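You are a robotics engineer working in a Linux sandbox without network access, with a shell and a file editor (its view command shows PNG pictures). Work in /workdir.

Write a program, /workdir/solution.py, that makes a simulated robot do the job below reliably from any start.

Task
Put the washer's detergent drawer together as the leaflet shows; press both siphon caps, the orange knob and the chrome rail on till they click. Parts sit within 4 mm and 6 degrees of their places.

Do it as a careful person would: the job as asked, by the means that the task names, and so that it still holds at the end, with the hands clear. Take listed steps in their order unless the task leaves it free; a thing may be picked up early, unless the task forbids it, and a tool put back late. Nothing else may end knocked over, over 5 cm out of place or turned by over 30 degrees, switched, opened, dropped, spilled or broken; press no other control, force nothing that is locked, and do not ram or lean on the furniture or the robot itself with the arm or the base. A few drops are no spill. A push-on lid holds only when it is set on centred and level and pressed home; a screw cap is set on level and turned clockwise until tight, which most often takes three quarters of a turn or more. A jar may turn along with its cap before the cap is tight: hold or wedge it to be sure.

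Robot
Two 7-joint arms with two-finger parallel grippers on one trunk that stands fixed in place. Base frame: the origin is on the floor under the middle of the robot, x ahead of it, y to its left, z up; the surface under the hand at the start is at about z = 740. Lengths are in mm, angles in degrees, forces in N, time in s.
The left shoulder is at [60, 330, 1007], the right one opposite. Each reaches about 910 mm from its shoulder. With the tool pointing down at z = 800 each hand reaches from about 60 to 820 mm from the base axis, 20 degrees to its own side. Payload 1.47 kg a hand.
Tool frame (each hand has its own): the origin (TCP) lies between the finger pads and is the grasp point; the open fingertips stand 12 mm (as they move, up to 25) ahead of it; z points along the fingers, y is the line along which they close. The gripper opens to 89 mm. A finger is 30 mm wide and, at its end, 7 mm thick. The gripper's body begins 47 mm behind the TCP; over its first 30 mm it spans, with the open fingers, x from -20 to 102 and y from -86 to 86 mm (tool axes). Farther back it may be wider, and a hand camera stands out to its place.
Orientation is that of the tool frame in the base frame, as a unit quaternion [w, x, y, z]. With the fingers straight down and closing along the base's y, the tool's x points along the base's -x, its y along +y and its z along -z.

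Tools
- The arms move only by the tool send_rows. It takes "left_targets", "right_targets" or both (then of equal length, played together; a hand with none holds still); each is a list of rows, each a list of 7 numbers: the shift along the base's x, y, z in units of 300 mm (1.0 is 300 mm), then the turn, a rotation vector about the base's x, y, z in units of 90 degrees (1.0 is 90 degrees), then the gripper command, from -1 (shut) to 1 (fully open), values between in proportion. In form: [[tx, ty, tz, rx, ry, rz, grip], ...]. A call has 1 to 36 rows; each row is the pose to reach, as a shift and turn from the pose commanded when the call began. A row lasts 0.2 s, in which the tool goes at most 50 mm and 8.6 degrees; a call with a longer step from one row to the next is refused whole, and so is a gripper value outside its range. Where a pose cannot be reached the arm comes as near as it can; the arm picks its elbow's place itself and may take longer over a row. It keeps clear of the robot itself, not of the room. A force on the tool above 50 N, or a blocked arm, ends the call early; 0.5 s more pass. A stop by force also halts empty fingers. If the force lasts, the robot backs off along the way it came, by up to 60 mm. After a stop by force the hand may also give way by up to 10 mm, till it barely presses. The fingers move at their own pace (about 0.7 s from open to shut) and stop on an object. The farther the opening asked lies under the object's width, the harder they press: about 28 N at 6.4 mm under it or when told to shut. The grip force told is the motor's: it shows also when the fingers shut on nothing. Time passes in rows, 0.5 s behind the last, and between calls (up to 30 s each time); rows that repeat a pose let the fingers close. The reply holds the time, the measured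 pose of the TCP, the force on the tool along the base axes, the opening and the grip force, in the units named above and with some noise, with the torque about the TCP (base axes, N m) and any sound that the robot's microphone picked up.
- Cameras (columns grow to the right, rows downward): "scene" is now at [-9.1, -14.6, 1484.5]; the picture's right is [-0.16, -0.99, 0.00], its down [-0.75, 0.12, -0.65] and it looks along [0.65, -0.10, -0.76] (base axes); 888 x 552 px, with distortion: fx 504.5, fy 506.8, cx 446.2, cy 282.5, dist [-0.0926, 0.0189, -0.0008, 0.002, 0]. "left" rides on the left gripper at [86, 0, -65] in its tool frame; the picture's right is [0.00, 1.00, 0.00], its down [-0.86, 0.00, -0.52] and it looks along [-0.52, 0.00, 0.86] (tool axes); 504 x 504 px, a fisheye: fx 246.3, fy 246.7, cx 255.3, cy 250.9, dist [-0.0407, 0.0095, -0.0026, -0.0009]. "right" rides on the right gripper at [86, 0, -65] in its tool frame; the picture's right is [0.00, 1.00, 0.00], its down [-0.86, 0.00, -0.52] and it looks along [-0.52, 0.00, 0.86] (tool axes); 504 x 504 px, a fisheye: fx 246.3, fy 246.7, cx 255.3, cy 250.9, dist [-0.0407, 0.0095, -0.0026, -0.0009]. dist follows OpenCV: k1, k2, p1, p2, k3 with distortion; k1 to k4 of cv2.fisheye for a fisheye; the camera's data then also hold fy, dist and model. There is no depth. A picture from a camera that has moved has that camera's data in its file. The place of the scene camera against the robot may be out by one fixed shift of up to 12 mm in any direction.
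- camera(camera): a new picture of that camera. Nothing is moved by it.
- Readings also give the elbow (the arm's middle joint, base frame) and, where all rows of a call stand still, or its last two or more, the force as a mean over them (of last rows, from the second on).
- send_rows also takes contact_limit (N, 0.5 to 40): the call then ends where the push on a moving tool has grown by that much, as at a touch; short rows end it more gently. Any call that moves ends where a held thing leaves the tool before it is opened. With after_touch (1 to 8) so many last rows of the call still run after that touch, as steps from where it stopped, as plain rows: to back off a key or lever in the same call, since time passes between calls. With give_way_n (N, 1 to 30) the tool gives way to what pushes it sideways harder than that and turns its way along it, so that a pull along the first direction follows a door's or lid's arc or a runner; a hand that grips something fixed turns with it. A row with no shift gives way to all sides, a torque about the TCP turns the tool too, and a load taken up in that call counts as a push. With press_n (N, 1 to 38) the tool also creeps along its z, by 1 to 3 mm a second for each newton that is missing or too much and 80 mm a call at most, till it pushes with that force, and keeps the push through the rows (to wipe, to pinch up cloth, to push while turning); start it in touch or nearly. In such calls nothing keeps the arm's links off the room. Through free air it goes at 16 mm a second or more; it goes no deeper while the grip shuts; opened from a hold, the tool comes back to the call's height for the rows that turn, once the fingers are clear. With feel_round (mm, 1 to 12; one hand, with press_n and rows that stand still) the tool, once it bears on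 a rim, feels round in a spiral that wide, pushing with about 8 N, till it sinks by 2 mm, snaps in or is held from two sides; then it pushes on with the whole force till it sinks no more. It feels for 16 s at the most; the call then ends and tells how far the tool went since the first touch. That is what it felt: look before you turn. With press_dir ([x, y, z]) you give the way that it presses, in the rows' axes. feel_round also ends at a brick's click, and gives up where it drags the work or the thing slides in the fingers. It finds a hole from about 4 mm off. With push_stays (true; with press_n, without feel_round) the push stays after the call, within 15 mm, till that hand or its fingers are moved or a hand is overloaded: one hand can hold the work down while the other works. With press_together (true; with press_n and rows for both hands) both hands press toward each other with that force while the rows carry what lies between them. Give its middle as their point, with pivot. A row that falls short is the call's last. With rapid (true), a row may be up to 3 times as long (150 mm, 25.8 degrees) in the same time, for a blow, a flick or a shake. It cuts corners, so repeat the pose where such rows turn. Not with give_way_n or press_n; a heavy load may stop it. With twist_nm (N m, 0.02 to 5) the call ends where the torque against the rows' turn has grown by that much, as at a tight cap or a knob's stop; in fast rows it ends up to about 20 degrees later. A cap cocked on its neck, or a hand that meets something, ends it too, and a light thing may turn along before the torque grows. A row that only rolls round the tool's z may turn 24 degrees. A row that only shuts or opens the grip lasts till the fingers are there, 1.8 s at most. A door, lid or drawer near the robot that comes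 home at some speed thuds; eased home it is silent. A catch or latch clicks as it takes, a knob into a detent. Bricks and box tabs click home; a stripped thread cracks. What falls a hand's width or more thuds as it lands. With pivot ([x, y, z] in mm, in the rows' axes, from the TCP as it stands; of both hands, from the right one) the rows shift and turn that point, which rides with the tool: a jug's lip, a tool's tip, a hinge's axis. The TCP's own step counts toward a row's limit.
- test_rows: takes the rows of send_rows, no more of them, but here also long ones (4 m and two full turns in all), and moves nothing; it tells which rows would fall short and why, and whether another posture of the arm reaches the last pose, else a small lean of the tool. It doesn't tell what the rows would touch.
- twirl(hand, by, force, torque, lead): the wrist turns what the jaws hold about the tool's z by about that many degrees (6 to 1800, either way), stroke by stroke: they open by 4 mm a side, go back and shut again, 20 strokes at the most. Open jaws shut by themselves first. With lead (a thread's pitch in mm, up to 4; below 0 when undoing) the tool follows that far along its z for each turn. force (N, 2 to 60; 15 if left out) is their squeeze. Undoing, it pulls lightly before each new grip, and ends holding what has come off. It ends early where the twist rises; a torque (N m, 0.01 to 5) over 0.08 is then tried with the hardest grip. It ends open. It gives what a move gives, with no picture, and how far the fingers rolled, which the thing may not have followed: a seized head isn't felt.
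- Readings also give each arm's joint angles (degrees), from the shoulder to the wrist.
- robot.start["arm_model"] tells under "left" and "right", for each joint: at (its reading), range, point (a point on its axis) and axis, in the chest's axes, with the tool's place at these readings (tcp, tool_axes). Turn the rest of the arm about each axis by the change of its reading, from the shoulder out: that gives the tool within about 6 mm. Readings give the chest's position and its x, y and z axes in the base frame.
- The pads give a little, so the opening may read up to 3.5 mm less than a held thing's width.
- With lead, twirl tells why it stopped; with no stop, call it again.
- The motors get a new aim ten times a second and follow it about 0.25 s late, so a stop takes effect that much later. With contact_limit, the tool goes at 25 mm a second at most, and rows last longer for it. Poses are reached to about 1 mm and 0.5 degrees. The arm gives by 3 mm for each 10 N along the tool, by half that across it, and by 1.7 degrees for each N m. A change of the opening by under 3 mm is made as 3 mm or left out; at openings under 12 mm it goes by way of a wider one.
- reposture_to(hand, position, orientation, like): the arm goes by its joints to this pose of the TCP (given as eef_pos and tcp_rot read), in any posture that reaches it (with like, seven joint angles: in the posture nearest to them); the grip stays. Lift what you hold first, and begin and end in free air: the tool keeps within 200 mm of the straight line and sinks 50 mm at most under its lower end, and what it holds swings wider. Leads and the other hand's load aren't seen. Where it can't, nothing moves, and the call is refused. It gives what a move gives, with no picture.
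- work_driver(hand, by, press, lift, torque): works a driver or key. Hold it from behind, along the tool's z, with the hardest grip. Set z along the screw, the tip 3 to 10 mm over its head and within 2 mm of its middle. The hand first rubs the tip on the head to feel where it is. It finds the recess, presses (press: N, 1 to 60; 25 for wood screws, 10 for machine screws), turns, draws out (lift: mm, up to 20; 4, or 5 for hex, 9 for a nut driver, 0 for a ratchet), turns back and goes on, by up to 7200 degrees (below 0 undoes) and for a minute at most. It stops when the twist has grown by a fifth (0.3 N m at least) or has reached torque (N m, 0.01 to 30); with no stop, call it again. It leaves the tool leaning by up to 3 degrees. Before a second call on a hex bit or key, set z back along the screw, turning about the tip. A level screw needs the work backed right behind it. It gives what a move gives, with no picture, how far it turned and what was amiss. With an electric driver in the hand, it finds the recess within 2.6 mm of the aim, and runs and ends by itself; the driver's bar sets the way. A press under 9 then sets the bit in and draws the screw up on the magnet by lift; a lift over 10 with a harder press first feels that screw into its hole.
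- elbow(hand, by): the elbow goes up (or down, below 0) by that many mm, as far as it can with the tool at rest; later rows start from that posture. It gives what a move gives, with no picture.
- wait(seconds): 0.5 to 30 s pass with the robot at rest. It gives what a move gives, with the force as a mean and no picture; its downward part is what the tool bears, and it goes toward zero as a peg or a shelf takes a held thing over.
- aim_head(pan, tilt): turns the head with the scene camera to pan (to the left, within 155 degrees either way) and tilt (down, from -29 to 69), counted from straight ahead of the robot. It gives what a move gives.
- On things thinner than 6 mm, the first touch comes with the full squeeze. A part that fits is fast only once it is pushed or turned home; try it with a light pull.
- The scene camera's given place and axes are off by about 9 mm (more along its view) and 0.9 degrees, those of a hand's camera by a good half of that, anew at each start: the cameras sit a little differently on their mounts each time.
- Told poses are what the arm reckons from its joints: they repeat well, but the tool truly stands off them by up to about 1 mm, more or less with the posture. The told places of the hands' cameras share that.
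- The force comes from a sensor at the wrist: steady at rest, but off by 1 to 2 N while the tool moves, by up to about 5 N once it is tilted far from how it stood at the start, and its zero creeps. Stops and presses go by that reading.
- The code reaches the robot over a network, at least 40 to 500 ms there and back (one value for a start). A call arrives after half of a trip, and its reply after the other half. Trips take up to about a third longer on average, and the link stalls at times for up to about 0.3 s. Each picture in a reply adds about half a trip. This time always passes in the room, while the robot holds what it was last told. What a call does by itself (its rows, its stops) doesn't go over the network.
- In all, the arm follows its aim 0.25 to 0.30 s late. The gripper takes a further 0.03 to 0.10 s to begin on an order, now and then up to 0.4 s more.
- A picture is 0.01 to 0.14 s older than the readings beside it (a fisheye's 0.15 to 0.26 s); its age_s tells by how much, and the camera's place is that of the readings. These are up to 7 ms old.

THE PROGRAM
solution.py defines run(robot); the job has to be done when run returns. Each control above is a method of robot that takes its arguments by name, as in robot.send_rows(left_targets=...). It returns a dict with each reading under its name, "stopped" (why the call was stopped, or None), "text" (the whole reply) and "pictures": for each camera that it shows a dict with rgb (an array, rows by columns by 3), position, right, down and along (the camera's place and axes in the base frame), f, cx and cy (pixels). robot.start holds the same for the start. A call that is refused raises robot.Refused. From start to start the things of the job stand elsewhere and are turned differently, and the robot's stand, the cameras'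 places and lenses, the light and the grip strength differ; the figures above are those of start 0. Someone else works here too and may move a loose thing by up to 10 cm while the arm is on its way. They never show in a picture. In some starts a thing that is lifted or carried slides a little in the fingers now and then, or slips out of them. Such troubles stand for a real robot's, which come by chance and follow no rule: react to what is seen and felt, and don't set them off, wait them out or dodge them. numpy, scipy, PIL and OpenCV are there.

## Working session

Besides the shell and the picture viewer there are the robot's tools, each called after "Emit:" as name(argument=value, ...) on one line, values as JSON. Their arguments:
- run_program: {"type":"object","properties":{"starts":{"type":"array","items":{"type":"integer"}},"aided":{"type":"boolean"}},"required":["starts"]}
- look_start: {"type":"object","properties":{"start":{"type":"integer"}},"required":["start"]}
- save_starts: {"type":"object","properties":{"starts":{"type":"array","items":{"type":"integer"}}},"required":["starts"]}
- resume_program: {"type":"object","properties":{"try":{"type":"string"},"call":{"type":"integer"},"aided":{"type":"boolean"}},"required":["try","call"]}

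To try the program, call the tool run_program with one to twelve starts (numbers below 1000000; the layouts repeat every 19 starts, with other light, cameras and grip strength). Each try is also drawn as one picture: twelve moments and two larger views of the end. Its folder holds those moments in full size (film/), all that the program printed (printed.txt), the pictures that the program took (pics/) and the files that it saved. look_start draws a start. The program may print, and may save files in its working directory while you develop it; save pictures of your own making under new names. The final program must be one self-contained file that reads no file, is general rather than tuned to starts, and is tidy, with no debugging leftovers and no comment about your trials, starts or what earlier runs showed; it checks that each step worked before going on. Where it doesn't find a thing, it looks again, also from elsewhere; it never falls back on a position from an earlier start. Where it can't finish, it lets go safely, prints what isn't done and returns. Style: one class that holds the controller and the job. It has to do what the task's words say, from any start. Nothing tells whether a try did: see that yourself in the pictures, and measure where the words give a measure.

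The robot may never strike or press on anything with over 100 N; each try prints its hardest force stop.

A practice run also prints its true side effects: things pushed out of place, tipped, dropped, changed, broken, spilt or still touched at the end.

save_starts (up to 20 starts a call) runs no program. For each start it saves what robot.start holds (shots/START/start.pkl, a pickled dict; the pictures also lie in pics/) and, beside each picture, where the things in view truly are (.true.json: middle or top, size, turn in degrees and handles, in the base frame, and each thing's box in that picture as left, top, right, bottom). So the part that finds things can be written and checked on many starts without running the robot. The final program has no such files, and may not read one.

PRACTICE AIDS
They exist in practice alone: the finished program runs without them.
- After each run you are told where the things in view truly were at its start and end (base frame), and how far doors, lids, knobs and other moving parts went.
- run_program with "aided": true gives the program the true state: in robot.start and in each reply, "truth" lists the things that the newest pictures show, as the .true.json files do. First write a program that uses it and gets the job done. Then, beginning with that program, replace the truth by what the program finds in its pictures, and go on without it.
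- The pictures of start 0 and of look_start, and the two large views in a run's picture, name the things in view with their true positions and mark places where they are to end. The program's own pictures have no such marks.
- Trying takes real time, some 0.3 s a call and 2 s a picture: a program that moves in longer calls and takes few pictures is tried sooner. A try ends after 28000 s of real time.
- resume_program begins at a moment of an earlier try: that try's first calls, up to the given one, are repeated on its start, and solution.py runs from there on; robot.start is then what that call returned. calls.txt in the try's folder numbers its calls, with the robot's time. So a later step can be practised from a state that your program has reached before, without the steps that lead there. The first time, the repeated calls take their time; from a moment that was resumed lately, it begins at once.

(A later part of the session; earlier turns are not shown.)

```bash
cd /workdir && cat src/2_vision.py
```

```text
# ---------------------------------------------------------------- pictures

View = namedtuple("View", "rgb pose lens fisheye white blockers")
Match = namedtuple("Match", "points pixels across weights sides")
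Fit = namedtuple("Fit", "pose score matches")
Patch = namedtuple("Patch", "view mask corner middle spot")

# Colours as log chroma (red against blue, green against both), counted from the shell's white.
OPPONENTS = unit(np.array([[1, 0, -1], [-1, 2, -1]]))
WOOD = np.array([0.27, 0.03])
COLOURS = {"blue cap": (-0.67, 0.04), "pink cap": (0.20, -0.37), "gate": (-0.68, 0.38), "divider": (0.90, 0.37),
           "insert": (-0.06, 0.44), "cover": (-0.73, 0.06), "knob": (0.86, 0.11)}


def project(view, points):
    local = (np.asarray(points, float) - view.pose[:3, 3]) @ view.pose[:3, :3]
    fx, fy, cx, cy, *k = view.lens
    x, y, z = np.moveaxis(local, -1, 0)
    if view.fisheye:
        radius = np.hypot(x, y) + 1e-9
        t = np.arctan2(radius, z)
        scale = t * np.polyval([*k[3::-1], 1], t * t) / radius
        u, v = x * scale, y * scale
    else:
        x, y = x / np.maximum(z, 1), y / np.maximum(z, 1)
        r2 = x * x + y * y
        scale = np.polyval([k[4], k[1], k[0], 1], r2)
        u = x * scale + 2 * k[2] * x * y + k[3] * (r2 + 2 * x * x)
        v = y * scale + 2 * k[3] * x * y + k[2] * (r2 + 2 * y * y)
    return np.stack([fx * u + cx, fy * v + cy], -1)


def ray(view, pixel):
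    fx, fy, cx, cy, *k = view.lens
    matrix = np.array([[fx, 0, cx], [0, fy, cy], [0, 0, 1]])
    undistort = cv2.fisheye.undistortPoints if view.fisheye else cv2.undistortPoints
    return view.pose[:3, :3] @ unit(np.append(undistort(np.array([[pixel]], float), matrix, np.array(k)), 1))


def on_height(view, pixel, height):
    """Where the pixel's ray meets the level plane of that height; None if it points away."""
    toward = ray(view, pixel)
    return view.pose[:3, 3] + toward * (height - view.pose[2, 3]) / toward[2] if toward[2] < -0.1 else None


def in_picture(view, pixels):
    size = np.array(view.rgb.shape[1::-1])
    inside = ((pixels > 6) & (pixels < size - 6)).all(-1)
    return inside & (length(pixels - view.lens[2:4], axis=-1) < 250) if view.fisheye else inside


def sample(image, pixels):
    pixels = np.clip(pixels, -9, 9999).astype(np.float32)
    return cv2.remap(image, pixels[..., 0], pixels[..., 1], cv2.INTER_CUBIC, borderMode=cv2.BORDER_REPLICATE)


def chroma(rgb):
    return np.log(np.maximum(rgb, 0) + np.float32(8)) @ OPPONENTS.T


def likeness(rgb, white, colour):
    """0 to 1: how much the pixels look like that colour."""
    colour = np.asarray(colour)
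    tint = chroma(rgb) - chroma(white)
    along = tint @ colour / (colour @ colour)
    across = np.abs(tint @ [-colour[1], colour[0]]) / (colour @ colour)
    least, spread = (0.5, 0.13) if angle_between(colour, WOOD) < 30 else (0.25, 0.25)
    return (np.clip((along - least) / 0.25, 0, 1) * np.clip(2 - across / (spread * np.maximum(along, 0.5)), 0, 1)
            * np.clip((rgb.max(-1) - 15) / 15, 0, 1))


def hidden(eye, points, planes):
    """Which points lie behind one of the solids, seen from the eye."""
    blocked = np.zeros(len(points), bool)
    for faces in planes:
        start = faces[:, :3] @ eye + faces[:, 3] + 0.1
        slope = (points - eye) @ faces[:, :3].T + 1e-9
        cross = -start / slope
        blocked |= np.where(slope < 0, cross, 0).max(1) < np.minimum(np.where(slope > 0, cross, 1).min(1), 1)
    return blocked


def outline_mask(view, solids, size=None, corner=(0, 0)):
    mask = np.zeros(size or view.rgb.shape[:2], np.uint8)
    for solid in solids:
        if (moved(inverse(view.pose), solid)[:, 2] > 1).all():
            pixels = np.clip((project(view, solid) - corner) * 8, -3e4, 3e4).astype(np.int32)
            cv2.fillConvexPoly(mask, cv2.convexHull(pixels), 1, shift=3)
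    return mask


def pixels_of(name, pose, view):
    return view.rgb[outline_mask(view, [moved(pose, solid) for solid in SHAPES[name].solids]) > 0]


def white_share(pixels, white):
    pale = (length(chroma(pixels) - chroma(white), axis=1) < 0.13) & (pixels.mean(1) > 0.65 * white.mean())
    return pale.sum() / (len(pixels) + 1)


def side_of(directions):
    """0 to 3: toward which of the four level sides each direction points most."""
    return np.round(np.arctan2(directions[:, 1], directions[:, 0]) / (np.pi / 2)).astype(int) % 4


def find_edges(name, pose, view, reach, others):
    """Looks up to reach pixels across each visible edge of the model for its edge in the picture.

    Returns the model's points, the pixels found, the directions across, and a weight for each.
    """
    model = SHAPES[name]
    eye = moved(inverse(pose), view.pose[:3, 3])
    sees_a, sees_b = (((eye - model.points) * face).sum(1) > 0 for face in (model.face_a, model.face_b))
    outward = model.face_a + model.face_b
    if name == "shell":
        use = (model.face_a[:, 2] > 0.9) | (model.face_b[:, 2] > 0.9)
        outward = outward * [1, 1, 0]
    elif name in COLOURS or model is TRAY:
        use = sees_a != sees_b
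        sight = unit(model.points[use] - eye)
        aside = unit(outward[use] - sight * (outward[use] * sight).sum(1, keepdims=True))
        use[use] = ~hidden(eye, eye + 3 * (model.points[use] + 1.5 * aside - eye), model.planes)
    else:
        use = sees_a | sees_b
    own = model.points[use]
    points = moved(pose, own)
    pixels = project(view, points)
    seen = in_picture(view, pixels)
    seen &= ~hidden(view.pose[:3, 3], points, planes_at(pose, model.planes) + others + view.blockers)
    if not seen.any():
        return Match(own[:0], pixels[:0], pixels[:0], np.zeros(0), np.zeros(0, int))
    own, pixels = own[seen], pixels[seen]
    across = unit(project(view, moved(pose, own + 0.1 * model.tangents[use][seen])) - pixels) @ [[0, 1], [-1, 0]]
    out = project(view, moved(pose, own + 0.1 * outward[use][seen])) - pixels
    across *= np.where((across * out).sum(1) < 0, -1, 1)[:, None]
    offsets = np.arange(-reach - 2, reach + 2.1, 0.5)
    line = pixels[:, None] + offsets[:, None] * across[:, None]
    along = across[:, None] @ [[0, 1], [-1, 0]]
    image = view.rgb.astype(np.float32)
    profile = sum(sample(image, line + side * along) for side in (-1, 0, 1)) / 3
    step = profile[:, 3:-5] - profile[:, 5:-3]
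    favour = 1.0
    if name in COLOURS:
        hue, behind = unit(np.exp((chroma(view.white) + COLOURS[name]) @ OPPONENTS)), unit(profile[:, 8:] + 8)
        strength = 1.5 * (step * unit(hue - behind * (behind @ hue)[..., None])).sum(2)
        like = likeness(profile, view.white, COLOURS[name])
        favour = np.clip(2 * (np.maximum(like[:, :-8], like[:, 1:-7]) - like[:, 8:]), 0, 1)
    elif name == "shell":
        strength = step[..., 2]
    else:
        strength = -step.mean(2) if model is TRAY else length(step, axis=2) / 3 ** 0.5
    strength = np.maximum(strength, 0)
    offsets = offsets[4:-4]
    peak = np.zeros_like(strength, bool)
    peak[:, 1:-1] = (strength[:, 1:-1] >= strength[:, :-2]) & (strength[:, 1:-1] > strength[:, 2:])
    merit = peak * favour * strength / (strength + 12)
    best = np.argmax(merit * np.exp(-0.7 * (offsets / reach) ** 2), 1).clip(1, len(offsets) - 2)
    index = np.arange(len(best))
    before, top, after = (strength[index, best + k] for k in (-1, 0, 1))
    found = offsets[best] + np.clip(0.25 * (before - after) / np.minimum(before - 2 * top + after, -1e-3), -0.25, 0.25)
    return Match(own, pixels + found[:, None] * across, across, np.clip(2.5 * merit[index, best] - 0.4, 0, 1),
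                 side_of(outward[use][seen]))


def misses(view, pose, match):
    """How far each edge point of the model lies from its match, in pixels (from close by, in 0.7 mm)."""
    points = moved(pose, match.points)
    coarseness = np.minimum(length(points - view.pose[:3, 3], axis=1) / view.lens[0] / 0.7, 1)
    return ((project(view, points) - match.pixels) * match.across).sum(1) * coarseness


def solve(residuals, start, spread, weights, scale):
    """Robust least squares; spread is how far each unknown is expected to lie from zero."""
    x = np.array(start, float)
    for _ in range(4):
        now = residuals(x)
        slopes = np.array([(residuals(x + 0.01 * e) - now) / 0.01 for e in np.eye(len(x))])
        weighted = slopes * weights / (1 + (now / scale) ** 2)
        x -= np.linalg.solve(weighted @ slopes.T + np.diag(spread ** -2.0), weighted @ now + x / spread ** 2)
    return x


def fit(name, guess, views, spread, others=(), reaches=(8, 5, 3, 2, 2), axes=np.eye(3)):
    """Moves the model onto its edges in the views; spread counts along and about the given axes.

    The score is the share of the visible edges, overall and side by side, found where the model has them.
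    """
    centre = moved(guess, SHAPES[name].centre)

    def pose_at(step):
        return nudged(guess, np.r_[axes @ step[:3], axes @ step[3:]], centre)

    def residuals(step):
        pose = pose_at(step)
        return np.concatenate([misses(view, pose, match) for view, match in zip(views, matches)])

    x = np.zeros(6)
    for reach in reaches:
        matches = [find_edges(name, pose_at(x), view, reach, list(others)) for view in views]
        weights = np.concatenate([match.weights for match in matches])
        if len(weights) < 12:
            return Fit(guess, 0.0, matches)
        x = solve(residuals, x, np.array(spread, float), weights, max(0.6, reach / 3))
    found, sides = weights * (np.abs(residuals(x)) < 1), np.concatenate([match.sides for match in matches])
    shares = np.bincount(sides, found, 4) / (np.bincount(sides, minlength=4) + 1)
    return Fit(pose_at(x), (found.mean() + shares.mean()) / 2, matches)


def best_fit(fits):
    return max(fits, key=lambda found: found.score, default=Fit(None, 0.0, []))


def from_above(view, centre, half, height, cell):
    """The picture as a map of the plane at that height (rows along x), its valid part, and its points."""
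    xs, ys = (c + np.arange(-h, h, cell) for c, h in zip(centre, half))
    points = np.dstack([*np.meshgrid(xs, ys, indexing="ij"), np.full((len(xs), len(ys)), height)])
    pixels = project(view, points)
    return sample(view.rgb.astype(np.float32), pixels), in_picture(view, pixels), points


def outline_guesses(name, rest, view, centre, half, count, known=()):
    """Poses at which the top edges of a thing, resting so, best match the edges outside the known solids."""
    model = SHAPES[name]
    cell = {"shell": 2.5, "panel": 2.0, "rail": 1.5}.get(name, 4.0)
    points, a, b = moved(rest, model.points), model.face_a @ rest[:3, :3].T, model.face_b @ rest[:3, :3].T
    top = (a[:, 2] > 0.9) | (b[:, 2] > 0.9)
    heights, counts = np.unique(points[top, 2].round(), return_counts=True)
    height = heights[counts.argmax()]
    top &= np.abs(points[:, 2] - height) < 1
    if model is TRAY:
        top &= (points * (a + b))[:, :2].sum(1) > 0
    spots, outward = points[top, :2] @ [1, 1j], unit((a + b)[top, :2]) @ [1, 1j]
    sides = side_of((a + b)[top])
    radius = int(np.abs(spots).max() / cell) + 2
    image, valid, grid = from_above(view, centre, np.add(half, radius * cell), height, cell)
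    eye = view.pose[:3, 3]
    covered = hidden(eye, eye + 2 * (grid.reshape(-1, 3) - eye), [*known, *view.blockers]).reshape(valid.shape)
    valid &= cv2.dilate(np.uint8(covered), np.ones((5, 5))) == 0
    image = cv2.GaussianBlur(np.log(np.maximum(image[..., 0 if model is TRAY else 2], 0) + 20), (0, 0), 0.8)
    slope = (cv2.Sobel(image, -1, 0, 1) + 1j * cv2.Sobel(image, -1, 1, 0)) * valid
    slope /= np.abs(slope) + (0.25 if name == "rail" else 0.8)
    if name == "rail":
        slope, power = slope ** 2, 2
    else:
        slope, power = slope if model is TRAY else -slope, 1
    field = np.dstack([slope.real, slope.imag]).astype(np.float32)
    guesses = []
    for yaw in np.arange(0, 360 if name == "shell" else 180, 3.0):
        turn = np.exp(1j * np.radians(yaw))
        cells, sign = spots * turn / cell + radius * (1 + 1j), (outward * turn) ** power
        patterns = np.zeros((4, 2 * radius + 1, 2 * radius + 1, 2), np.float32)
        for dx, dy in product((0, 1), (0, 1)):
            i, j = cells.real.astype(int) + dx, cells.imag.astype(int) + dy
            share = sign * (1 - np.abs(cells.real - i)) * (1 - np.abs(cells.imag - j)) / np.bincount(sides)[sides]
            np.add.at(patterns, (sides, i, j), np.c_[share.real, share.imag])
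        scores = sum(np.sqrt(cv2.matchTemplate(field, pattern, cv2.TM_CCORR).clip(0)) for pattern in patterns)
        for _ in range(2):
            _, score, _, (j, i) = cv2.minMaxLoc(scores)
            guesses.append((score, level(*grid[i + radius, j + radius, :2], 0, yaw) @ rest))
            cv2.circle(scores, (j, i), int(20 / cell), -1e9, -1)
    chosen = []
    for _, pose in sorted(guesses, key=lambda guess: -guess[0]):
        if len(chosen) < count and all(length(pose[:3, 3] - other[:3, 3]) > 12
                                       or length(spin_vector(pose @ inverse(other))) > 15 for other in chosen):
            chosen.append(pose)
    return chosen


def colour_patches(name, view, height, known):
    """The patches of the part's colour and size outside the known solids, for a part at about that height."""
    mask = (likeness(cv2.GaussianBlur(view.rgb, (0, 0), 0.7), view.white, COLOURS[name]) > 0.5).astype(np.uint8)
    mask = cv2.morphologyEx(mask * (1 - outline_mask(view, known)), cv2.MORPH_CLOSE, np.ones((3, 3)))
    count, labels, stats, middles = cv2.connectedComponentsWithStats(mask)
    for label in range(1, count):
        x, y, w, h, area = stats[label]
        spot = on_height(view, middles[label], height) if area > 25 else None
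        if spot is not None:
            size = np.hypot(w, h) * length(spot - view.pose[:3, 3]) / view.lens[0]
            if 0.45 < size / np.ptp(SHAPES[name].corners, axis=0).max() < 2.2:
                pad = max(w, h) // 2
                yield Patch(view, np.pad(labels[y:y + h, x:x + w] == label, pad), np.array([x - pad, y - pad]),
                            middles[label], spot)


def cover_patches(name, pose, patches, place):
    """Shifts the model till its outlines are centred on the patches; returns their overlap and the pose.

    place(pixels) gives the point at which the model's middle is seen at these pixels.
    """
    model, aims = SHAPES[name], np.array([patch.middle for patch in patches])
    for _ in range(2):
        pose = shifted(pose, place(aims) - moved(pose, model.centre))
        solids, overlaps = [moved(pose, solid) for solid in model.solids], []
        for aim, patch in zip(aims, patches):
            drawn = outline_mask(patch.view, solids, patch.mask.shape, patch.corner)
            moments = cv2.moments(drawn)
            aim += patch.middle - patch.corner - np.divide([moments["m10"], moments["m01"]], moments["m00"] + 1e-9)
            overlaps.append((drawn & patch.mask).sum() / (drawn | patch.mask).sum())
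    return np.mean(overlaps), pose


def best_covers(covers, count):
    return [pose for overlap, pose in sorted(covers, key=lambda cover: -cover[0])[:count] if overlap > 0.4]


def resting_covers(name, rest, patch, floor):
    """The three poses, resting so at that height, whose outlines best cover the patch; each with its overlap."""
    height = floor + moved(rest, SHAPES[name].centre)[2]

    def place(pixels):
        spot = on_height(patch.view, pixels[0], height)
        return patch.spot if spot is None else spot

    covers = [cover_patches(name, level(0, 0, 0, yaw) @ rest, [patch], place) for yaw in range(0, 360, 15)]
    return sorted(covers, key=lambda cover: -cover[0])[:3]


def tumbled_guesses(name, patches):
    """The poses, turned in any way, whose outlines best cover the patches of one part in several views."""
    def place(pixels):
        across = [np.eye(3) - np.outer(*[ray(patch.view, pixel)] * 2) for patch, pixel in zip(patches, pixels)]
        return np.linalg.solve(sum(across), sum(a @ patch.view.pose[:3, 3] for a, patch in zip(across, patches)))

    twists = (0,) if name in ROUND else range(0, 180, 30)
    turns = [spin(Z * yaw) @ spin(Y * tilt) @ spin(Z * twist) for yaw in range(0, 360, 20)
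             for tilt in range(0, 181, 30) for twist in (twists if tilt % 180 else (0,))]
    return best_covers([cover_patches(name, frame(axes=turn), patches, place) for turn in turns], 10)


def look_alikes(name, pose):
    """The pose, and those that have nearly the same outline but the part's openings elsewhere."""
    turns = {"insert": (X * 90, X * 180, X * 270), "knob": (X * 180,), "panel": (Z * 180, X * 180, Y * 180)}
    body = SHAPES[name].solids[0]
    return [pose] + [pose @ nudged(np.eye(4), np.r_[0, 0, 0, turn], (body.min(0) + body.max(0)) / 2)
                     for turn in turns.get(name, ())]


def both_ways(name, poses):
    """The poses and, for the standing panel, their half turns."""
    return [alike for pose in poses for alike in look_alikes(name, pose)[:1 + (name == "panel")]]


def openings_show(name, pose, views, others):
    """A term for the score: above 0 if the part's dark openings show where the pose has them, below if a plain face."""
    if name not in OPENINGS:
        return 0.0
    points, normal = moved(pose, OPENINGS[name][0]), pose[:3, :3] @ OPENINGS[name][1]
    contrasts = []
    for view in views:
        eye, pixels = view.pose[:3, 3], project(view, points)
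        seen = in_picture(view, pixels) & ~hidden(eye, points, others + view.blockers)
        if unit(eye - points.mean(0)) @ normal > 0.25 and seen.mean() > 0.4:
            dark, light = np.percentile(sample(view.rgb, pixels[None, seen])[0].mean(1), (10, 70))
            contrasts.append(np.log((light + 10) / (dark + 10)))
    return min(0.4 * (np.mean(contrasts) - 0.3), 0.15) if contrasts else 0.0
```

```bash
cd /workdir && cat src/3_hand.py
```

```text
# ---------------------------------------------------------------- the hands

HANDS = ("left", "right")
SIDE = {"left": 1, "right": -1}
OTHER = {"left": "right", "right": "left"}
SHOULDER = {hand: np.array([60, 330 * SIDE[hand], 1007]) for hand in HANDS}
PARKED = {hand: np.array([420.0, 380 * SIDE[hand], 1000]) for hand in HANDS}
OPEN = 89.0
REACH = 642.0  # from the shoulder to the wrist
TWIST = 125.0  # the wrist's turn to either side
HOVER = 55.0  # from here the last look is taken before a grasp
# How far the fingers may lean in a grasp, and how far toward their lower corner they then take the part.
LEANS = ((0, 0), (12, 1.5), (-12, -1.5), (24, 3), (-24, -3))
DEPTHS = (9, 6, 3, 1.5)  # how far the fingertips may go past the middle of a grip
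DOWN = np.diag([1.0, -1.0, -1.0])
CAMERA = frame((86, 0, -65), spin(Y * -31.2) @ spin(Z * 90))


def tool_axes(heading=0.0, pitch=0.0, roll=0.0):
    """Fingers down with the camera toward the heading; pitch leans them toward the camera's side."""
    return spin(Z * heading) @ spin(X * roll) @ spin(Y * -pitch) @ DOWN


def looking_at(point, distance, heading=0.0, pitch=0.0):
    """The tool pose that has the point in the middle of the hand's picture."""
    axes = tool_axes(heading, pitch)
    return frame(point - axes @ moved(CAMERA, Z * distance), axes)


def fingertip(gap):
    """How far the fingers end ahead of the TCP at this opening."""
    return np.interp(gap, (0, 12, 26, 46, 70, 89), (24.3, 25.2, 25.0, 23.3, 18.6, 12.2))


def gripper_solids(gap):
    tip, inner = fingertip(gap), gap / 2
    finger = [box((-15, 15), (inner, inner + 7), (tip - 11, tip)),
              box((-15, 15), (inner, inner + 12.5), (tip - 40, tip - 11)),
              np.vstack([box((-13, 13), (inner, inner + 42), (tip - 40,)), box((-13, 13), (6, 50), (-50,))])]
    return finger + [solid * [1, -1, 1] for solid in finger] + [box((-27, 27), (-50, 50), (-200, -46))]


@cache
def gripper(gap):
    return shape(*gripper_solids(gap), box((62, 104), (-16, 16), (-90, -47)), box((-45, 62), (-45, 45), (-280, -100)),
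                 spacing=4)


def stretch(hand, pose):
    """The least distance from the shoulder at which the wrist can stand for this tool pose."""
    x, y, z = moved(inverse(pose), SHOULDER[hand])
    return np.hypot(np.hypot(x, y) - 76, z + 247)


def overlooking(hand, point, distance, heading=0.0, pitches=(31, 20, 40, 10, 0, 50)):
    """The first of these views of the point for which the arm is neither stretched nor folded."""
    poses = [looking_at(point, distance, heading, pitch) for pitch in pitches]
    return min(poses, key=lambda pose: max(abs(stretch(hand, pose) - 460), 160))


def inward(hand, pose):
    return unit((SHOULDER[hand] - pose[:3, 3]) * [1, 1, 0])


def posture(pose, ahead=0.0):
    """Place, heading and lean of the tool, with the heading within half a turn of ahead."""
    upright = pose[:3, :3] @ DOWN
    heading = 2 * bearing(Rotation.from_matrix(upright).as_quat()[[3, 2]])
    return np.r_[pose[:3, 3], ahead + wrap(heading - ahead), spin_vector(upright @ spin(Z * -heading))[:2]]


def path(hand, start, end, pace):
    """Poses at most pace mm apart that set off and arrive gently and spare the wrist its dead zone."""
    ahead = bearing((start + end)[:3, 3] / 2 - SHOULDER[hand])
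    first, last = posture(start, ahead), posture(end, ahead)
    change = last - first
    rows = max(length(change[:3]) / pace, length(change[3:]) / 7.5)
    count = int(rows) + (3 if rows > 1 and pace > 10 else 1)
    speeds = np.minimum(np.minimum(np.arange(count) + 1, count - np.arange(count)) / 2.5, 1) if pace > 10 else np.ones(count)
    steps = first + np.outer(np.cumsum(speeds) / speeds.sum(), change)
    return [frame(step[:3], spin([*step[4:], 0]) @ spin(Z * step[3]) @ DOWN) for step in steps]


# ---------------------------------------------------------------- the parts, in the order of the leaflet

# side: that of its tray and of the hand it is meant for. supplied: how it is turned there, resting by the turn rest.
# seat: its place in the shell. entry: the height at which its underside hangs clear of the shell.
# early: how far above its seat it may be let go. top: where it is pressed.
# grips: (cost, middle, closing direction, width); those from the side or from below leave its top to the other hand.
Part = namedtuple("Part", "side supplied rest seat entry early top snaps grips from_side from_below", defaults=((), ()))
Grasp = namedtuple("Grasp", "cost hand tool width held then opening", defaults=(0,))
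Hold = namedtuple("Hold", "hand name pose width")


def cap(x):
    stem = [(0, (0, 0, 13), Y, 19)]
    return Part("left", None, Y * 86, (x, 60, 12), 56, 12, (0, 0, 54.3), True,
                [(0, (0, 0, 44), Y, 26), (30, (0, 0, 27), Z, 54)], stem, stem)


def plate(x, y, width):
    return Part("left", -90, X * 0, (x, y, 4), 57, 16, (0, 0, 62), False,
                [(0, (0, 0, 53), Y, 12), (12, (0, 0, 56), X, 26), (30, (0, 0, 36), X, width), (30, (0, 0, 31), Z, 61)],
                [(0, (0, 0, 31), X, width), *[(20, (edge * (width / 2 - 6), 0, 22), Y, 3.5) for edge in (1, -1)]],
                [(0, (0, 0, 10), X, width)])


INSERT_BASE = [(0, (0, 0, 16), Y, 60), (0, (0, 0, 16), X, 46)]
PARTS = {
    "blue cap": cap(3.2),
    "pink cap": cap(52.6),
    "gate": plate(-49.5, -5, 53),
    "divider": plate(52.7, 12, 47.5),
    "insert": Part("right", -90, X * 0, (52.7, -65, 4), 57, 16, (0, 29, 58), False,
                   [(0, (0, 0, 54), Y, 60), (5, (0, 0, 54), X, 46), (30, (0, 0, 29), Z, 58)], INSERT_BASE, INSERT_BASE),
    "cover": Part("right", 0, X * 0, (3.2, -53, 42), 58, 2, (0, 0, 25), False,
                  [(0, (0, 0, 19), Y, 30), (5, (0, 0, 19), X, 14)], (), [(0, (0, 0, 9), X, 48)]),
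    "knob": Part("left", None, X * 0, (-49.5, 76.5, 50), 65, 2, (0, 0, 16.3), True,
                 [(0, (0, 0, 10), unit(Y - X), 24), (30, (0, 0, 8), Z, 16)],
                 [(0, (0, 0, -8.5), unit(Y - X), 24)], [(0, (0, 0, 3.5), unit(Y - X), 24)]),
    "panel": Part("right", -90, X * 0, (0, -116, 4), 56, 16, (0, 0, 77), False,
                  [(0, (0, 0, 63), Y, 13.5)], [(0, (end * 68, 0, 34.5), Z, 69) for end in (1, -1)]),
    "rail": Part("right", -90, X * 0, (0, -116, 74), 88, 0, (0, 0, 15), True,
                 [(0, (0, 0, 8), Y, 22), *[(30, (end * 36, 0, 8), Y, 22) for end in (1, -1)]]),
}


def resting(name, turn):
    """The part turned so, with its middle over the origin and its lowest point on the level plane."""
    model, pose = SHAPES[name], frame(axes=spin(turn))
    pose = shifted(pose, -moved(pose, model.centre))
    return shifted(pose, -Z * moved(pose, model.corners)[:, 2].min())


def symmetries(name):
    """The turns about its own axis that leave the part as it is."""
    return range(0, 360, 20 if name in ROUND else 360 if name == "panel" else 180)


def equivalents(name, pose):
    """The poses that the part may be taken to have, each with a cost: it is best kept the way round it came."""
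    part, turns = PARTS[name], symmetries(name)
    if name in ROUND and abs(pose[2, 2]) < 0.8:
        turns = [bearing(pose[2, :2]) - bearing(part.grips[0][2]) + turn for turn in (90, -90)]
    poses = [pose @ level(0, 0, 0, turn) for turn in turns]
    keep = len(turns) == 2 and pose[2, 2] > 0.8
    return [(100 * (keep and abs(wrap(bearing(pose[:3, 0]) - part.supplied)) > 90), pose) for pose in poses]


def placeable(held):
    """Whether the wrist can hold a part upright over the shell, given its pose in the tool frame."""
    return held[2, 2] < -0.68 and abs(posture(inverse(held))[3]) < 100


def grasps(name, hand, pose, now):
    """Every way of taking the part that the arm reaches, with its cost from the tool's present pose."""
    part, found = PARTS[name], []
    low_grips = () if pose[2, 2] > 0.75 else part.from_side if pose[2, 2] > -0.7 else part.from_below
    grips = [(False, *grip) for grip in part.grips] + [(True, *grip) for grip in low_grips]
    rolls = (0, 3, -3, 6, -6, 9, -9) + ((20, -20) if name in ROUND and low_grips else ())
    for (toll, pose), (low, cost, middle, closing, width), side in product(equivalents(name, pose), grips, (1, -1)):
        middle, across = moved(pose, middle), side * pose[:3, :3] @ closing
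        slant = np.degrees(np.arcsin(np.clip(across[2], -1, 1)))
        heading = bearing(across) + 90
        turn = abs(wrap(heading - bearing(middle - SHOULDER[hand])))
        if abs(slant) > 35 or turn > TWIST:
            continue
        for (pitch, edgewise), roll in product(LEANS, rolls):
            axes = tool_axes(heading, pitch, roll - slant)
            tool = frame(middle + axes @ (edgewise, 0, -fingertip(width)), axes)
            near, far = sorted(stretch(hand, tool @ frame(Z * -back)) for back in (0, HOVER))
            if far > REACH:
                continue
            held = inverse(tool) @ nudged(pose, np.r_[0, 0, 0, turn_onto(across, axes[:, 1])], middle)
            effort = toll + cost + 4 * abs(edgewise) + 5 * min(abs(roll), 10) + 0.05 * turn + 0.5 * max(200 - near, 0)
            effort += 0.05 * length(spin_vector(tool @ inverse(now))) - 0.2 * SIDE[hand] * middle[1]
            options = [(effort + 400, "put down")]
            if low and held[2, 2] > -0.4:
                options.append((effort + 200, "hand over"))
            if placeable(held):
                facing, *lean = posture(inverse(held))[3:]
                options.append((effort + 0.1 * abs(facing) + 0.7 * length(lean), "put in"))
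            found += [Grasp(total - 3 * depth, hand, tool @ frame(Z * depth), width, shifted(held, Z * -depth), then)
                      for (total, then), depth in product(options, DEPTHS)]
    return found


def apart(tool, gap, other_gap):
    """How far two grippers stay apart, the first at that pose in the frame of the other."""
    first, other = gripper(round(gap)), gripper(round(other_gap))
    return min(clearance(moved(tool, first.points), other.planes).min(),
               clearance(moved(inverse(tool), other.points), first.planes).min())


def meeting_axes(giver, tool):
    """The giver's axes at which both hands lean alike toward each other; tool is the taker's, in the giver's frame."""
    lean = angle_between(Z, tool[:3, 2]) / 2 * SIDE[giver]
    aims = [tool_axes(roll=-lean)[:, 2], tool_axes(roll=lean)[:, 2], X]
    return Rotation.align_vectors(aims, [Z, tool[:3, 2], X], weights=(1, 1, 0.1))[0].as_matrix()


def takings(giver, name, held):
    """Every way for the other hand to take a held part by its top; the tool poses are in the giver's frame."""
    found = []
    for turn, (cost, middle, closing, width), side in product(symmetries(name), PARTS[name].grips, (1, -1)):
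        if closing[2] == 0 and held[2, 2] > -0.4:
            heading = wrap(bearing(side * closing) - 90)
            grip = frame(middle + Z * fingertip(width), tool_axes(heading))
            tool = held @ level(0, 0, 0, turn) @ grip
            axes = meeting_axes(giver, tool)
            twists = [abs(posture(frame(axes=own))[3]) for own in (axes, axes @ tool[:3, :3])]
            if max(twists) < 110:
                effort = cost + 0.1 * sum(twists) + 0.1 * abs(heading)
                found += [Grasp(effort + toll - 3 * depth, OTHER[giver], tool @ frame(Z * depth), width,
                                inverse(grip @ frame(Z * depth)), then)
                          for (toll, then), depth in product(((0, "put in"), (200, "put down")), DEPTHS)]
    return found
```

```bash
cd /workdir && sed -n 1,400p src/4_job.py
```

```text
# ---------------------------------------------------------------- the job

TABLE = 740.0  # roughly; its height is taken by touch
CLEAR = 96.0  # above the table: everything on it is lower than this
CARRY = 20.0  # the longest step of a row with a part in the hand
CROSS_WALL = np.array([3.25, -7.25, 30.0])  # the shell is carried by this point
WALL_JOINT = np.array([-20.25, -7.25, 50.0])  # and its height is felt here
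NUDGES = ((0, 0), (0, -0.9), (0, 0.9), (1.2, 0), (-1.2, 0))  # tried in turn where a part does not go in
LOOSE = (8, 8, 8, 10, 10, 10)  # how far a fallen part may lie from a guess
FALLS = {"panel": (X * 90, X * -90, X * 0), "rail": (X * 0,)}  # how the parts with no colour to find them by may lie
PLAUSIBLE, SURE = 0.55, 0.75  # scores of a fit
ATTEMPTS = 6  # at one step
ROUNDS = 2  # through the leaflet


class Setback(Exception):
    """A step did not go as planned."""


class DrawerAssembly:
    def __init__(self, robot):
        self.robot, self.reading = robot, robot.start
        self.opening = dict.fromkeys(HANDS, OPEN)
        self.mount = dict.fromkeys(("scene", *HANDS), np.eye(4))  # how each camera is off its told place
        self.white = dict.fromkeys(("scene", *HANDS))  # the shell's colour in each camera
        self.table = TABLE
        self.bench = None  # the place on the table to work at
        self.at = {}  # where each thing was last seen
        self.held = None
        self.fitted = []  # the parts in the shell
        self.home = set()  # those of them that were felt to sit right
        self.fallen = set()
        self.missed = []  # tool poses at which a grasp came to nothing
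        self.clicked = False

    # ------------------------------------------------------------ moving

    def tool(self, hand):
        axes = Rotation.from_quat(np.roll(self.reading[f"{hand}_tcp_rot"], -1)).as_matrix()
        return frame(self.reading[f"{hand}_eef_pos"], axes)

    def gap(self, hand):
        return self.reading[f"{hand}_finger_gap"]

    def holding(self, hand):
        return self.held is not None and self.held.hand == hand

    def held_pose(self):
        return self.tool(self.held.hand) @ self.held.pose

    def send(self, hand, poses, **options):
        """Plays the poses, listening for a click and minding that the held part is still there."""
        start, grip = self.tool(hand), 2 * self.opening[hand] / OPEN - 1
        rows = [np.r_[(pose - start)[:3, 3] / 300, spin_vector(pose @ inverse(start)) / 90, grip].tolist()
                for pose in poses]
        self.reading = self.robot.send_rows(**{f"{hand}_targets": rows}, **options)
        self.clicked |= bool(re.search(r"heard:.*(snap|click)", self.reading["text"]))
        if self.held and (self.gap(self.held.hand) < self.held.width - 6 or "left the tool" in self.reading["text"]):
            name, pose, self.held = self.held.name, self.held_pose(), None
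            self.at[name] = self.settled(name, pose)
            self.fallen.add(name)
            raise Setback(f"the {name} slipped out of the fingers")

    def move(self, hand, goal, gap=None, pace=45):
        """Goes to the goal through free air."""
        if gap is not None:
            self.opening[hand] = gap
        poses = path(hand, self.tool(hand), goal, min(pace, CARRY) if self.holding(hand) else pace)
        if len(poses) > 22:
            self.move(hand, poses[len(poses) // 2], pace=pace)
            return self.move(hand, goal, pace=pace)
        self.send(hand, poses + [goal])
        if self.reading["stopped"]:
            raise Setback(self.reading["stopped"])
        tool = self.tool(hand)
        if length((goal - tool)[:3, 3]) > 15 or length(spin_vector(goal @ inverse(tool))) > 5:
            raise Setback(f"the {hand} hand does not reach that far")

    def touch(self, hand, shift, force, pace=2):
        """Goes slowly by that shift, or until the tool is pushed; returns whether it was."""
        start = self.tool(hand)
        count = int(min(length(shift) / pace + 1, 36))
        self.send(hand, [shifted(start, shift * (n + 1) / count) for n in range(count)], contact_limit=force)
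        return bool(self.reading["stopped"])

    def grip(self, hand, gap):
        self.opening[hand] = float(np.clip(gap, 0, OPEN))
        self.send(hand, [self.tool(hand)] * 2)

    def above(self, hand, pose):
        """The pose, raised till the hand and its load pass over everything, and kept within reach."""
        corners = [gripper(26).corners, gripper(round(self.opening[hand])).corners]
        if self.holding(hand):
            corners.append(moved(self.held.pose, SHAPES[self.held.name].corners))
        pose = shifted(pose, Z * max(self.table + CLEAR - moved(pose, np.vstack(corners))[:, 2].min(), 0))
        return shifted(pose, inward(hand, pose) * max(stretch(hand, pose) - REACH + 10, 0))

    def rise(self, hand):
        goal = self.above(hand, self.tool(hand))
        if goal[2, 3] > self.tool(hand)[2, 3] + 3:
            self.move(hand, goal, pace=25)

    def travel(self, hand, goal, gap=None):
        """Goes up, across and down to the goal."""
        self.rise(hand)
        over = self.above(hand, goal)
        self.move(hand, over, gap)
        if over[2, 3] > goal[2, 3]:
            self.move(hand, goal, pace=20)

    def park(self, hand):
        if length(self.tool(hand)[:3, 3] - PARKED[hand]) > 20:
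            self.travel(hand, frame(PARKED[hand], DOWN))
        self.straighten(hand)

    def straighten(self, hand):
        """Resets an idle arm whose elbow has drifted to one side."""
        if abs(self.reading[f"{hand}_joint angles"][2]) > 40 and not self.holding(hand):
            self.rise(hand)
            self.reset_arm(hand)

    def reset_arm(self, hand):
        """Takes the arm to its waiting place, in a posture with every joint far from its ends."""
        for _ in range(3):
            with suppress(self.robot.Refused):
                tool = self.tool(hand)
                if length(tool[:3, 3] - PARKED[hand]) > 150 or tool[2, 3] < self.table + 200:
                    self.send(hand, path(hand, tool, frame(PARKED[hand], tool[:3, :3]), 45))
                self.reading = self.robot.reposture_to(hand=hand, position=PARKED[hand].tolist(),
                                                       orientation=[0, 1, 0, 0], like=[0, 0, 0, 115, 0, 65, 0])
                return
            # No way was found from a wound-up posture: unwind the wrist and stand the tool upright first.
            unwind = SIDE[hand] * np.clip(self.reading[f"{hand}_joint angles"][6], -80, 80)
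            self.send(hand, path(hand, self.tool(hand), self.tool(hand) @ level(0, 0, 0, unwind), 45))
            self.send(hand, path(hand, self.tool(hand), frame(PARKED[hand], DOWN), 45))

    def make_way(self, hand, point):
        """Takes the other hand away if it is near where this one is to work."""
        if (point[1] - self.tool(OTHER[hand])[1, 3]) * SIDE[hand] < 330:
            self.park(OTHER[hand])
        self.straighten(hand)

    def hand_for(self, point):
        """The hand on the point's side, with its way made clear."""
        hand = "left" if point[1] > 0 else "right"
        self.make_way(hand, point)
        return hand

    def hand_near(self, name):
        return min(HANDS, key=lambda hand: length((self.tool(hand)[:3, 3] - self.middle(name))[:2]))

    # ------------------------------------------------------------ what is where

    def planes(self, *without):
        return [faces for name, pose in self.at.items() if name not in without and SHAPES[name] is not TRAY
                for faces in planes_at(pose, SHAPES[name].planes)]

    def solids(self, names):
        return [moved(self.at[name], solid) for name in names for solid in SHAPES[name].solids]

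    def middle(self, name):
        return moved(self.at[name], SHAPES[name].centre)

    def seat(self, name):
        return self.at["shell"] @ frame(PARTS[name].seat)

    def missing(self):
        return [name for name in PARTS if name not in self.home]

    def tips_at(self, point):
        """The tool pose, square to the shell, with the shut fingertips at that point of it."""
        return self.at["shell"] @ frame(point + Z * fingertip(0), DOWN)

    def set_shell(self, pose):
        self.at["shell"] = level(*pose[:2, 3], self.table, bearing(pose[:3, 0]))
        self.at.update({name: self.seat(name) for name in self.fitted})

    def floor(self, point):
        """The height of the tray or table under the point."""
        on_tray = any((np.abs(moved(inverse(self.at[f"{side} tray"]), point)[:2]) < (125, 120)).all() for side in HANDS)
        return self.table + 4 * on_tray

    def settled(self, name, pose):
        """The pose, lowered or raised till the part touches the tray or table."""
        corners = moved(pose, SHAPES[name].corners)
        return shifted(pose, Z * (self.floor(corners.mean(0)) - corners[:, 2].min()))

    def room(self, pose, gap, names):
        """How far the gripper stays from the table and from these things."""
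        hand = gripper(round(gap))
        points = moved(pose, hand.points)
        least = points[:, 2].min() - self.table
        for name in names:
            model, place = SHAPES[name], self.at[name]
            own = moved(inverse(place), points)
            near = ((own > model.corners.min(0) - 8) & (own < model.corners.max(0) + 8)).all(1)
            if near.any():
                least = min(least, clearance(own[near], model.planes).min(),
                            clearance(moved(inverse(pose) @ place, model.points), hand.planes).min())
        return least

    # ------------------------------------------------------------ looking

    def picture(self, camera):
        shot = self.robot.camera(camera=camera)["pictures"][camera]
        axes = Rotation.from_matrix(np.array([shot["right"], shot["down"], shot["along"]]).T).as_matrix()
        lens = np.array([shot["f"], shot["fy"], shot["cx"], shot["cy"], *shot["dist"]])
        blockers = [planes_of(moved(self.tool(hand), solid)) for hand in HANDS
                    for solid in gripper_solids(self.gap(hand))]
        return View(np.ascontiguousarray(shot["rgb"]), frame(shot["position"], axes) @ self.mount[camera], lens,
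                    camera != "scene", self.white[camera], blockers)

    def find_large(self, name, view, centre, half):
        """The best fit for the shell or a tray within that stretch of the table."""
        spread = (12, 12, 12, 1, 1, 5) if name == "shell" else (10, 10, 1, 0.3, 0.3, 5)
        guesses = outline_guesses(name, level(0, 0, self.table), view, centre[:2], half, 3)
        found = best_fit(fit(name, guess, [view], spread) for guess in guesses)
        ray = found.pose[:3, 3] + 30 * Z - view.pose[:3, 3]
        place = found.pose[:3, 3] + ray * (self.table - found.pose[2, 3]) / ray[2]
        return found._replace(pose=level(*place, bearing(found.pose[:3, 0])))

    def survey(self):
        """Finds the shell with the head's camera, and returns the picture."""
        for pan, tilt in ((0, 52), (15, 46), (-15, 46)):
            self.reading = self.robot.aim_head(pan=pan, tilt=tilt)
            view = self.picture("scene")
            found = self.find_large("shell", view, (530, 0), (290, 320))
            if found.score > 0.45:
                self.set_shell(found.pose)
                return view
        raise Setback("the shell is not to be seen")

    def find_shell(self, hand):
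        """Finds the shell from close above, and returns the picture; asks the head's camera if it is gone."""
        for _ in range(2):
            self.travel(hand, overlooking(hand, moved(self.at["shell"], Z * 50), 230), gap=OPEN)
            view = self.picture(hand)
            found = self.find_large("shell", view, self.at["shell"][:3, 3], (125, 125))
            if found.score > 0.6:
                self.set_shell(found.pose)
                return view
            self.park(hand)
            self.survey()
        raise Setback("the shell is not where it seemed to be")

    def refit_shell(self, views, covers=()):
        """Brings the shell's place up to date from these pictures."""
        found = fit("shell", self.at["shell"], views, (5, 5, 0.5, 0.2, 0.2, 2), [*self.planes("shell"), *covers])
        if found.score < 0.5:
            raise Setback("the shell has been moved")
        self.set_shell(found.pose)

    def patches(self, name, view, centre):
        """The patches of the part's colour outside the fitted parts, the one nearest to the centre first."""
        return sorted(colour_patches(name, view, self.table + 18, self.solids(self.fitted)),
                      key=lambda patch: length((patch.spot - centre)[:2]))

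    def guesses(self, name, view, centre, turns):
        """Rough poses for a loose part that rests in one of these turns."""
        rests = [resting(name, turn) for turn in turns]
        if name in COLOURS:
            return best_covers([cover for patch, rest in product(self.patches(name, view, centre), rests)
                                for cover in resting_covers(name, rest, patch, self.floor(patch.spot))], 4)
        known = [planes_of(solid) for solid in self.solids(["shell", *self.fitted])]
        if name == "rail":
            known += [faces for side in HANDS for faces in planes_at(self.at[f"{side} tray"], TRAY.planes[1:])]
        return [pose for rest in rests for pose in outline_guesses(
            name, shifted(rest, Z * self.floor(centre)), view, centre[:2], (130, 130), 3, known)]

    def fits(self, name, guesses, views, spread, **options):
        """The fits from these guesses, but for those that would have the white panel where nothing white is."""
        found = (fit(name, guess, views, spread, self.planes(name), **options) for guess in guesses)
        return [one for one in found
                if name != "panel" or white_share(pixels_of(name, one.pose, views[0]), views[0].white) > 0.6]

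    def likeliest(self, name, fits, views):
        """Of fits with much the same outline, the one that also has the part's openings right."""
        return max(fits, key=lambda found: found.score + openings_show(name, found.pose, views, self.planes(name)))

    def locate(self, name, view, centre):
        """The best fit for a loose part: where it was, or else, unless it fell, resting as it was supplied."""
        spread = (8, 8, 0.7, 3, 3, 10) if SHAPES[name] is CAP else (8, 8, 0.3, 0.2, 0.2, 10)
        last = [self.at[name]] if name in self.at else []
        if name in self.fallen:
            return best_fit(self.fits(name, last, [view], spread))
        found = best_fit(self.fits(name, both_ways(name, [self.settled(name, pose) for pose in last]), [view], spread))
        if found.score < 0.7:
            guesses = both_ways(name, self.guesses(name, view, centre, [PARTS[name].rest]))
            found = best_fit([found, *self.fits(name, guesses, [view], spread)])
        return found

    def observe(self, view, centre, wanted):
        """Notes the loose things near the centre; returns how well the wanted part is seen."""
        side = "left" if centre[1] > 0 else "right"
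        tray = f"{side} tray"
        found = best_fit(fit(tray, self.at[tray] @ level(0, 0, 0, turn), [view], (15, 15, 0.3, 0.2, 0.2, 5),
                             reaches=(25, 12, 6, 3, 2)) for turn in (0, 90))
        if found.score > 0.5:
            self.at[tray] = found.pose
        seen = 0.0
        for name, part in PARTS.items():
            near = length((self.middle(name) - centre)[:2]) < 200 if name in self.at else part.side == side
            if name == wanted or near and name not in (*self.fitted, "rail"):
                found = self.locate(name, view, centre)
                if found.score > (PLAUSIBLE - 0.15 * (name in self.fallen)):
                    self.at[name] = found.pose
                    seen = found.score if name == wanted else seen
        return seen

    def look_down(self, centre, heading=0.0):
        hand = self.hand_for(centre)
        self.travel(hand, overlooking(hand, centre, 270, heading), gap=OPEN)
        return self.picture(hand)

    def find_resting(self, name, centre):
        """Looks for the part, resting as supplied; a doubtful find counts only if it shows from another side too."""
        for heading in (0, 35, -35):
            seen = self.observe(self.look_down(centre, heading), centre, name)
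            if 0 < seen < SURE:
                place = self.middle(name)
                seen = self.observe(self.look_down(place - 40 * X, 0 if heading else 35), place, name)
                if seen and length(self.middle(name) - place) < 6:
                    return True
            if seen >= SURE:
                return True
        return False

    def sightings(self, name, view, centre):
        """The places near the centre at which something like the part shows."""
        if name in COLOURS:
            return [patch.spot for patch in self.patches(name, view, centre) if length(patch.spot - centre) < 220]
        found = best_fit(self.fits(name, self.guesses(name, view, centre, FALLS[name]), [view], LOOSE))
        return [moved(found.pose, SHAPES[name].centre)] if found.score > 0.45 else []

    def examine(self, name, spot):
        """Looks at the spot from above and from three sides; returns whether the part lies there, in whatever way."""
        views, hand = [self.look_down(spot)], self.hand_for(spot)
        self.observe(views[0], spot, None)
        ahead = bearing(spot - SHOULDER[hand]) / 2
        for heading, pitches in ((60, (0, 10)), (-60, (0, 10)), (0, (62, 50, 40))):
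            with suppress(Setback):
                self.travel(hand, self.above(hand, overlooking(hand, spot, 240, ahead + heading, pitches)))
            views.append(self.picture(hand))
        if name in COLOURS:
            patches = [patch for view in views for patch in self.patches(name, view, spot)[:1]
                       if length(patch.spot - spot) < 70]
            guesses = tumbled_guesses(name, patches) if len(patches) > 1 else []
        else:
            guesses = self.guesses(name, views[0], spot, FALLS[name])
        found = best_fit(self.fits(name, guesses, views, LOOSE, reaches=(14, 8, 5, 3, 2, 2)))
        if found.score > 0.45:
            alike = self.fits(name, look_alikes(name, found.pose), views, LOOSE)
            self.at[name] = self.likeliest(name, [found, *alike], views).pose
        return found.score > 0.45

    def search(self, name):
        """Looks for the part where it should be, and then all over the table."""
        likely = self.middle(name) if name in self.at else self.at[f"{PARTS[name].side} tray"][:3, 3]
        if name not in self.fallen and self.find_resting(name, likely):
            return
        self.fallen.add(name)
        self.at.pop(name, None)
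        sweep = [self.bench + (x, y, 0) for x, y in product((-20, 150, 320), range(-540, 400, 180))]
        examined = []
        for centre in sorted([likely, *sweep], key=lambda spot: length(spot - likely)):
            for spot in self.sightings(name, self.look_down(centre), centre):
                if all(length(spot - other) > 30 for other in examined):
                    examined.append(spot)
                    if self.examine(name, spot):
                        return
        raise Setback(f"the {name} is not to be seen")

    def find_in_hand(self, views):
        """Measures how the held part sits between the flat pads, where it may slide or swing but not turn otherwise."""
        hand, name, held, _ = self.held
        tool, found = self.tool(hand), best_fit([])

        def fit_from(guess, slide=4.0):
            return fit(name, guess, views, (4, 1, slide, 0.04, 3, 0.04), self.planes(), axes=tool[:3, :3])

        for slide, swing in product((0, 9), (0, 12, -12)):
            if found.score < 0.7:
                other = fit_from(tool @ nudged(held, np.r_[Z * slide, Y * swing], Z * 15))
                found = other if other.score > found.score + 0.05 else found
        if found.score < 0.35:
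            self.put_down()
            raise Setback(f"the {name} is not to be made out in the hand")
        if held[2, 2] < -0.95 and length((found.pose - tool @ held)[:3, 3]) < 2.5:
            # It has not slid, so the grasp from above tells its height better than the pictures do.
            found = fit_from(tool @ held, slide=0.05)
        if name == "panel":
            found = self.likeliest(name, [found, fit_from(look_alikes(name, found.pose)[1])], views)
        self.held = self.held._replace(pose=inverse(tool) @ found.pose)

    # ------------------------------------------------------------ getting ready

    def look_around(self):
        """Finds the shell, the trays, and a place to work at within easy reach of both hands."""
        for hand in HANDS:
            self.reset_arm(hand)
```

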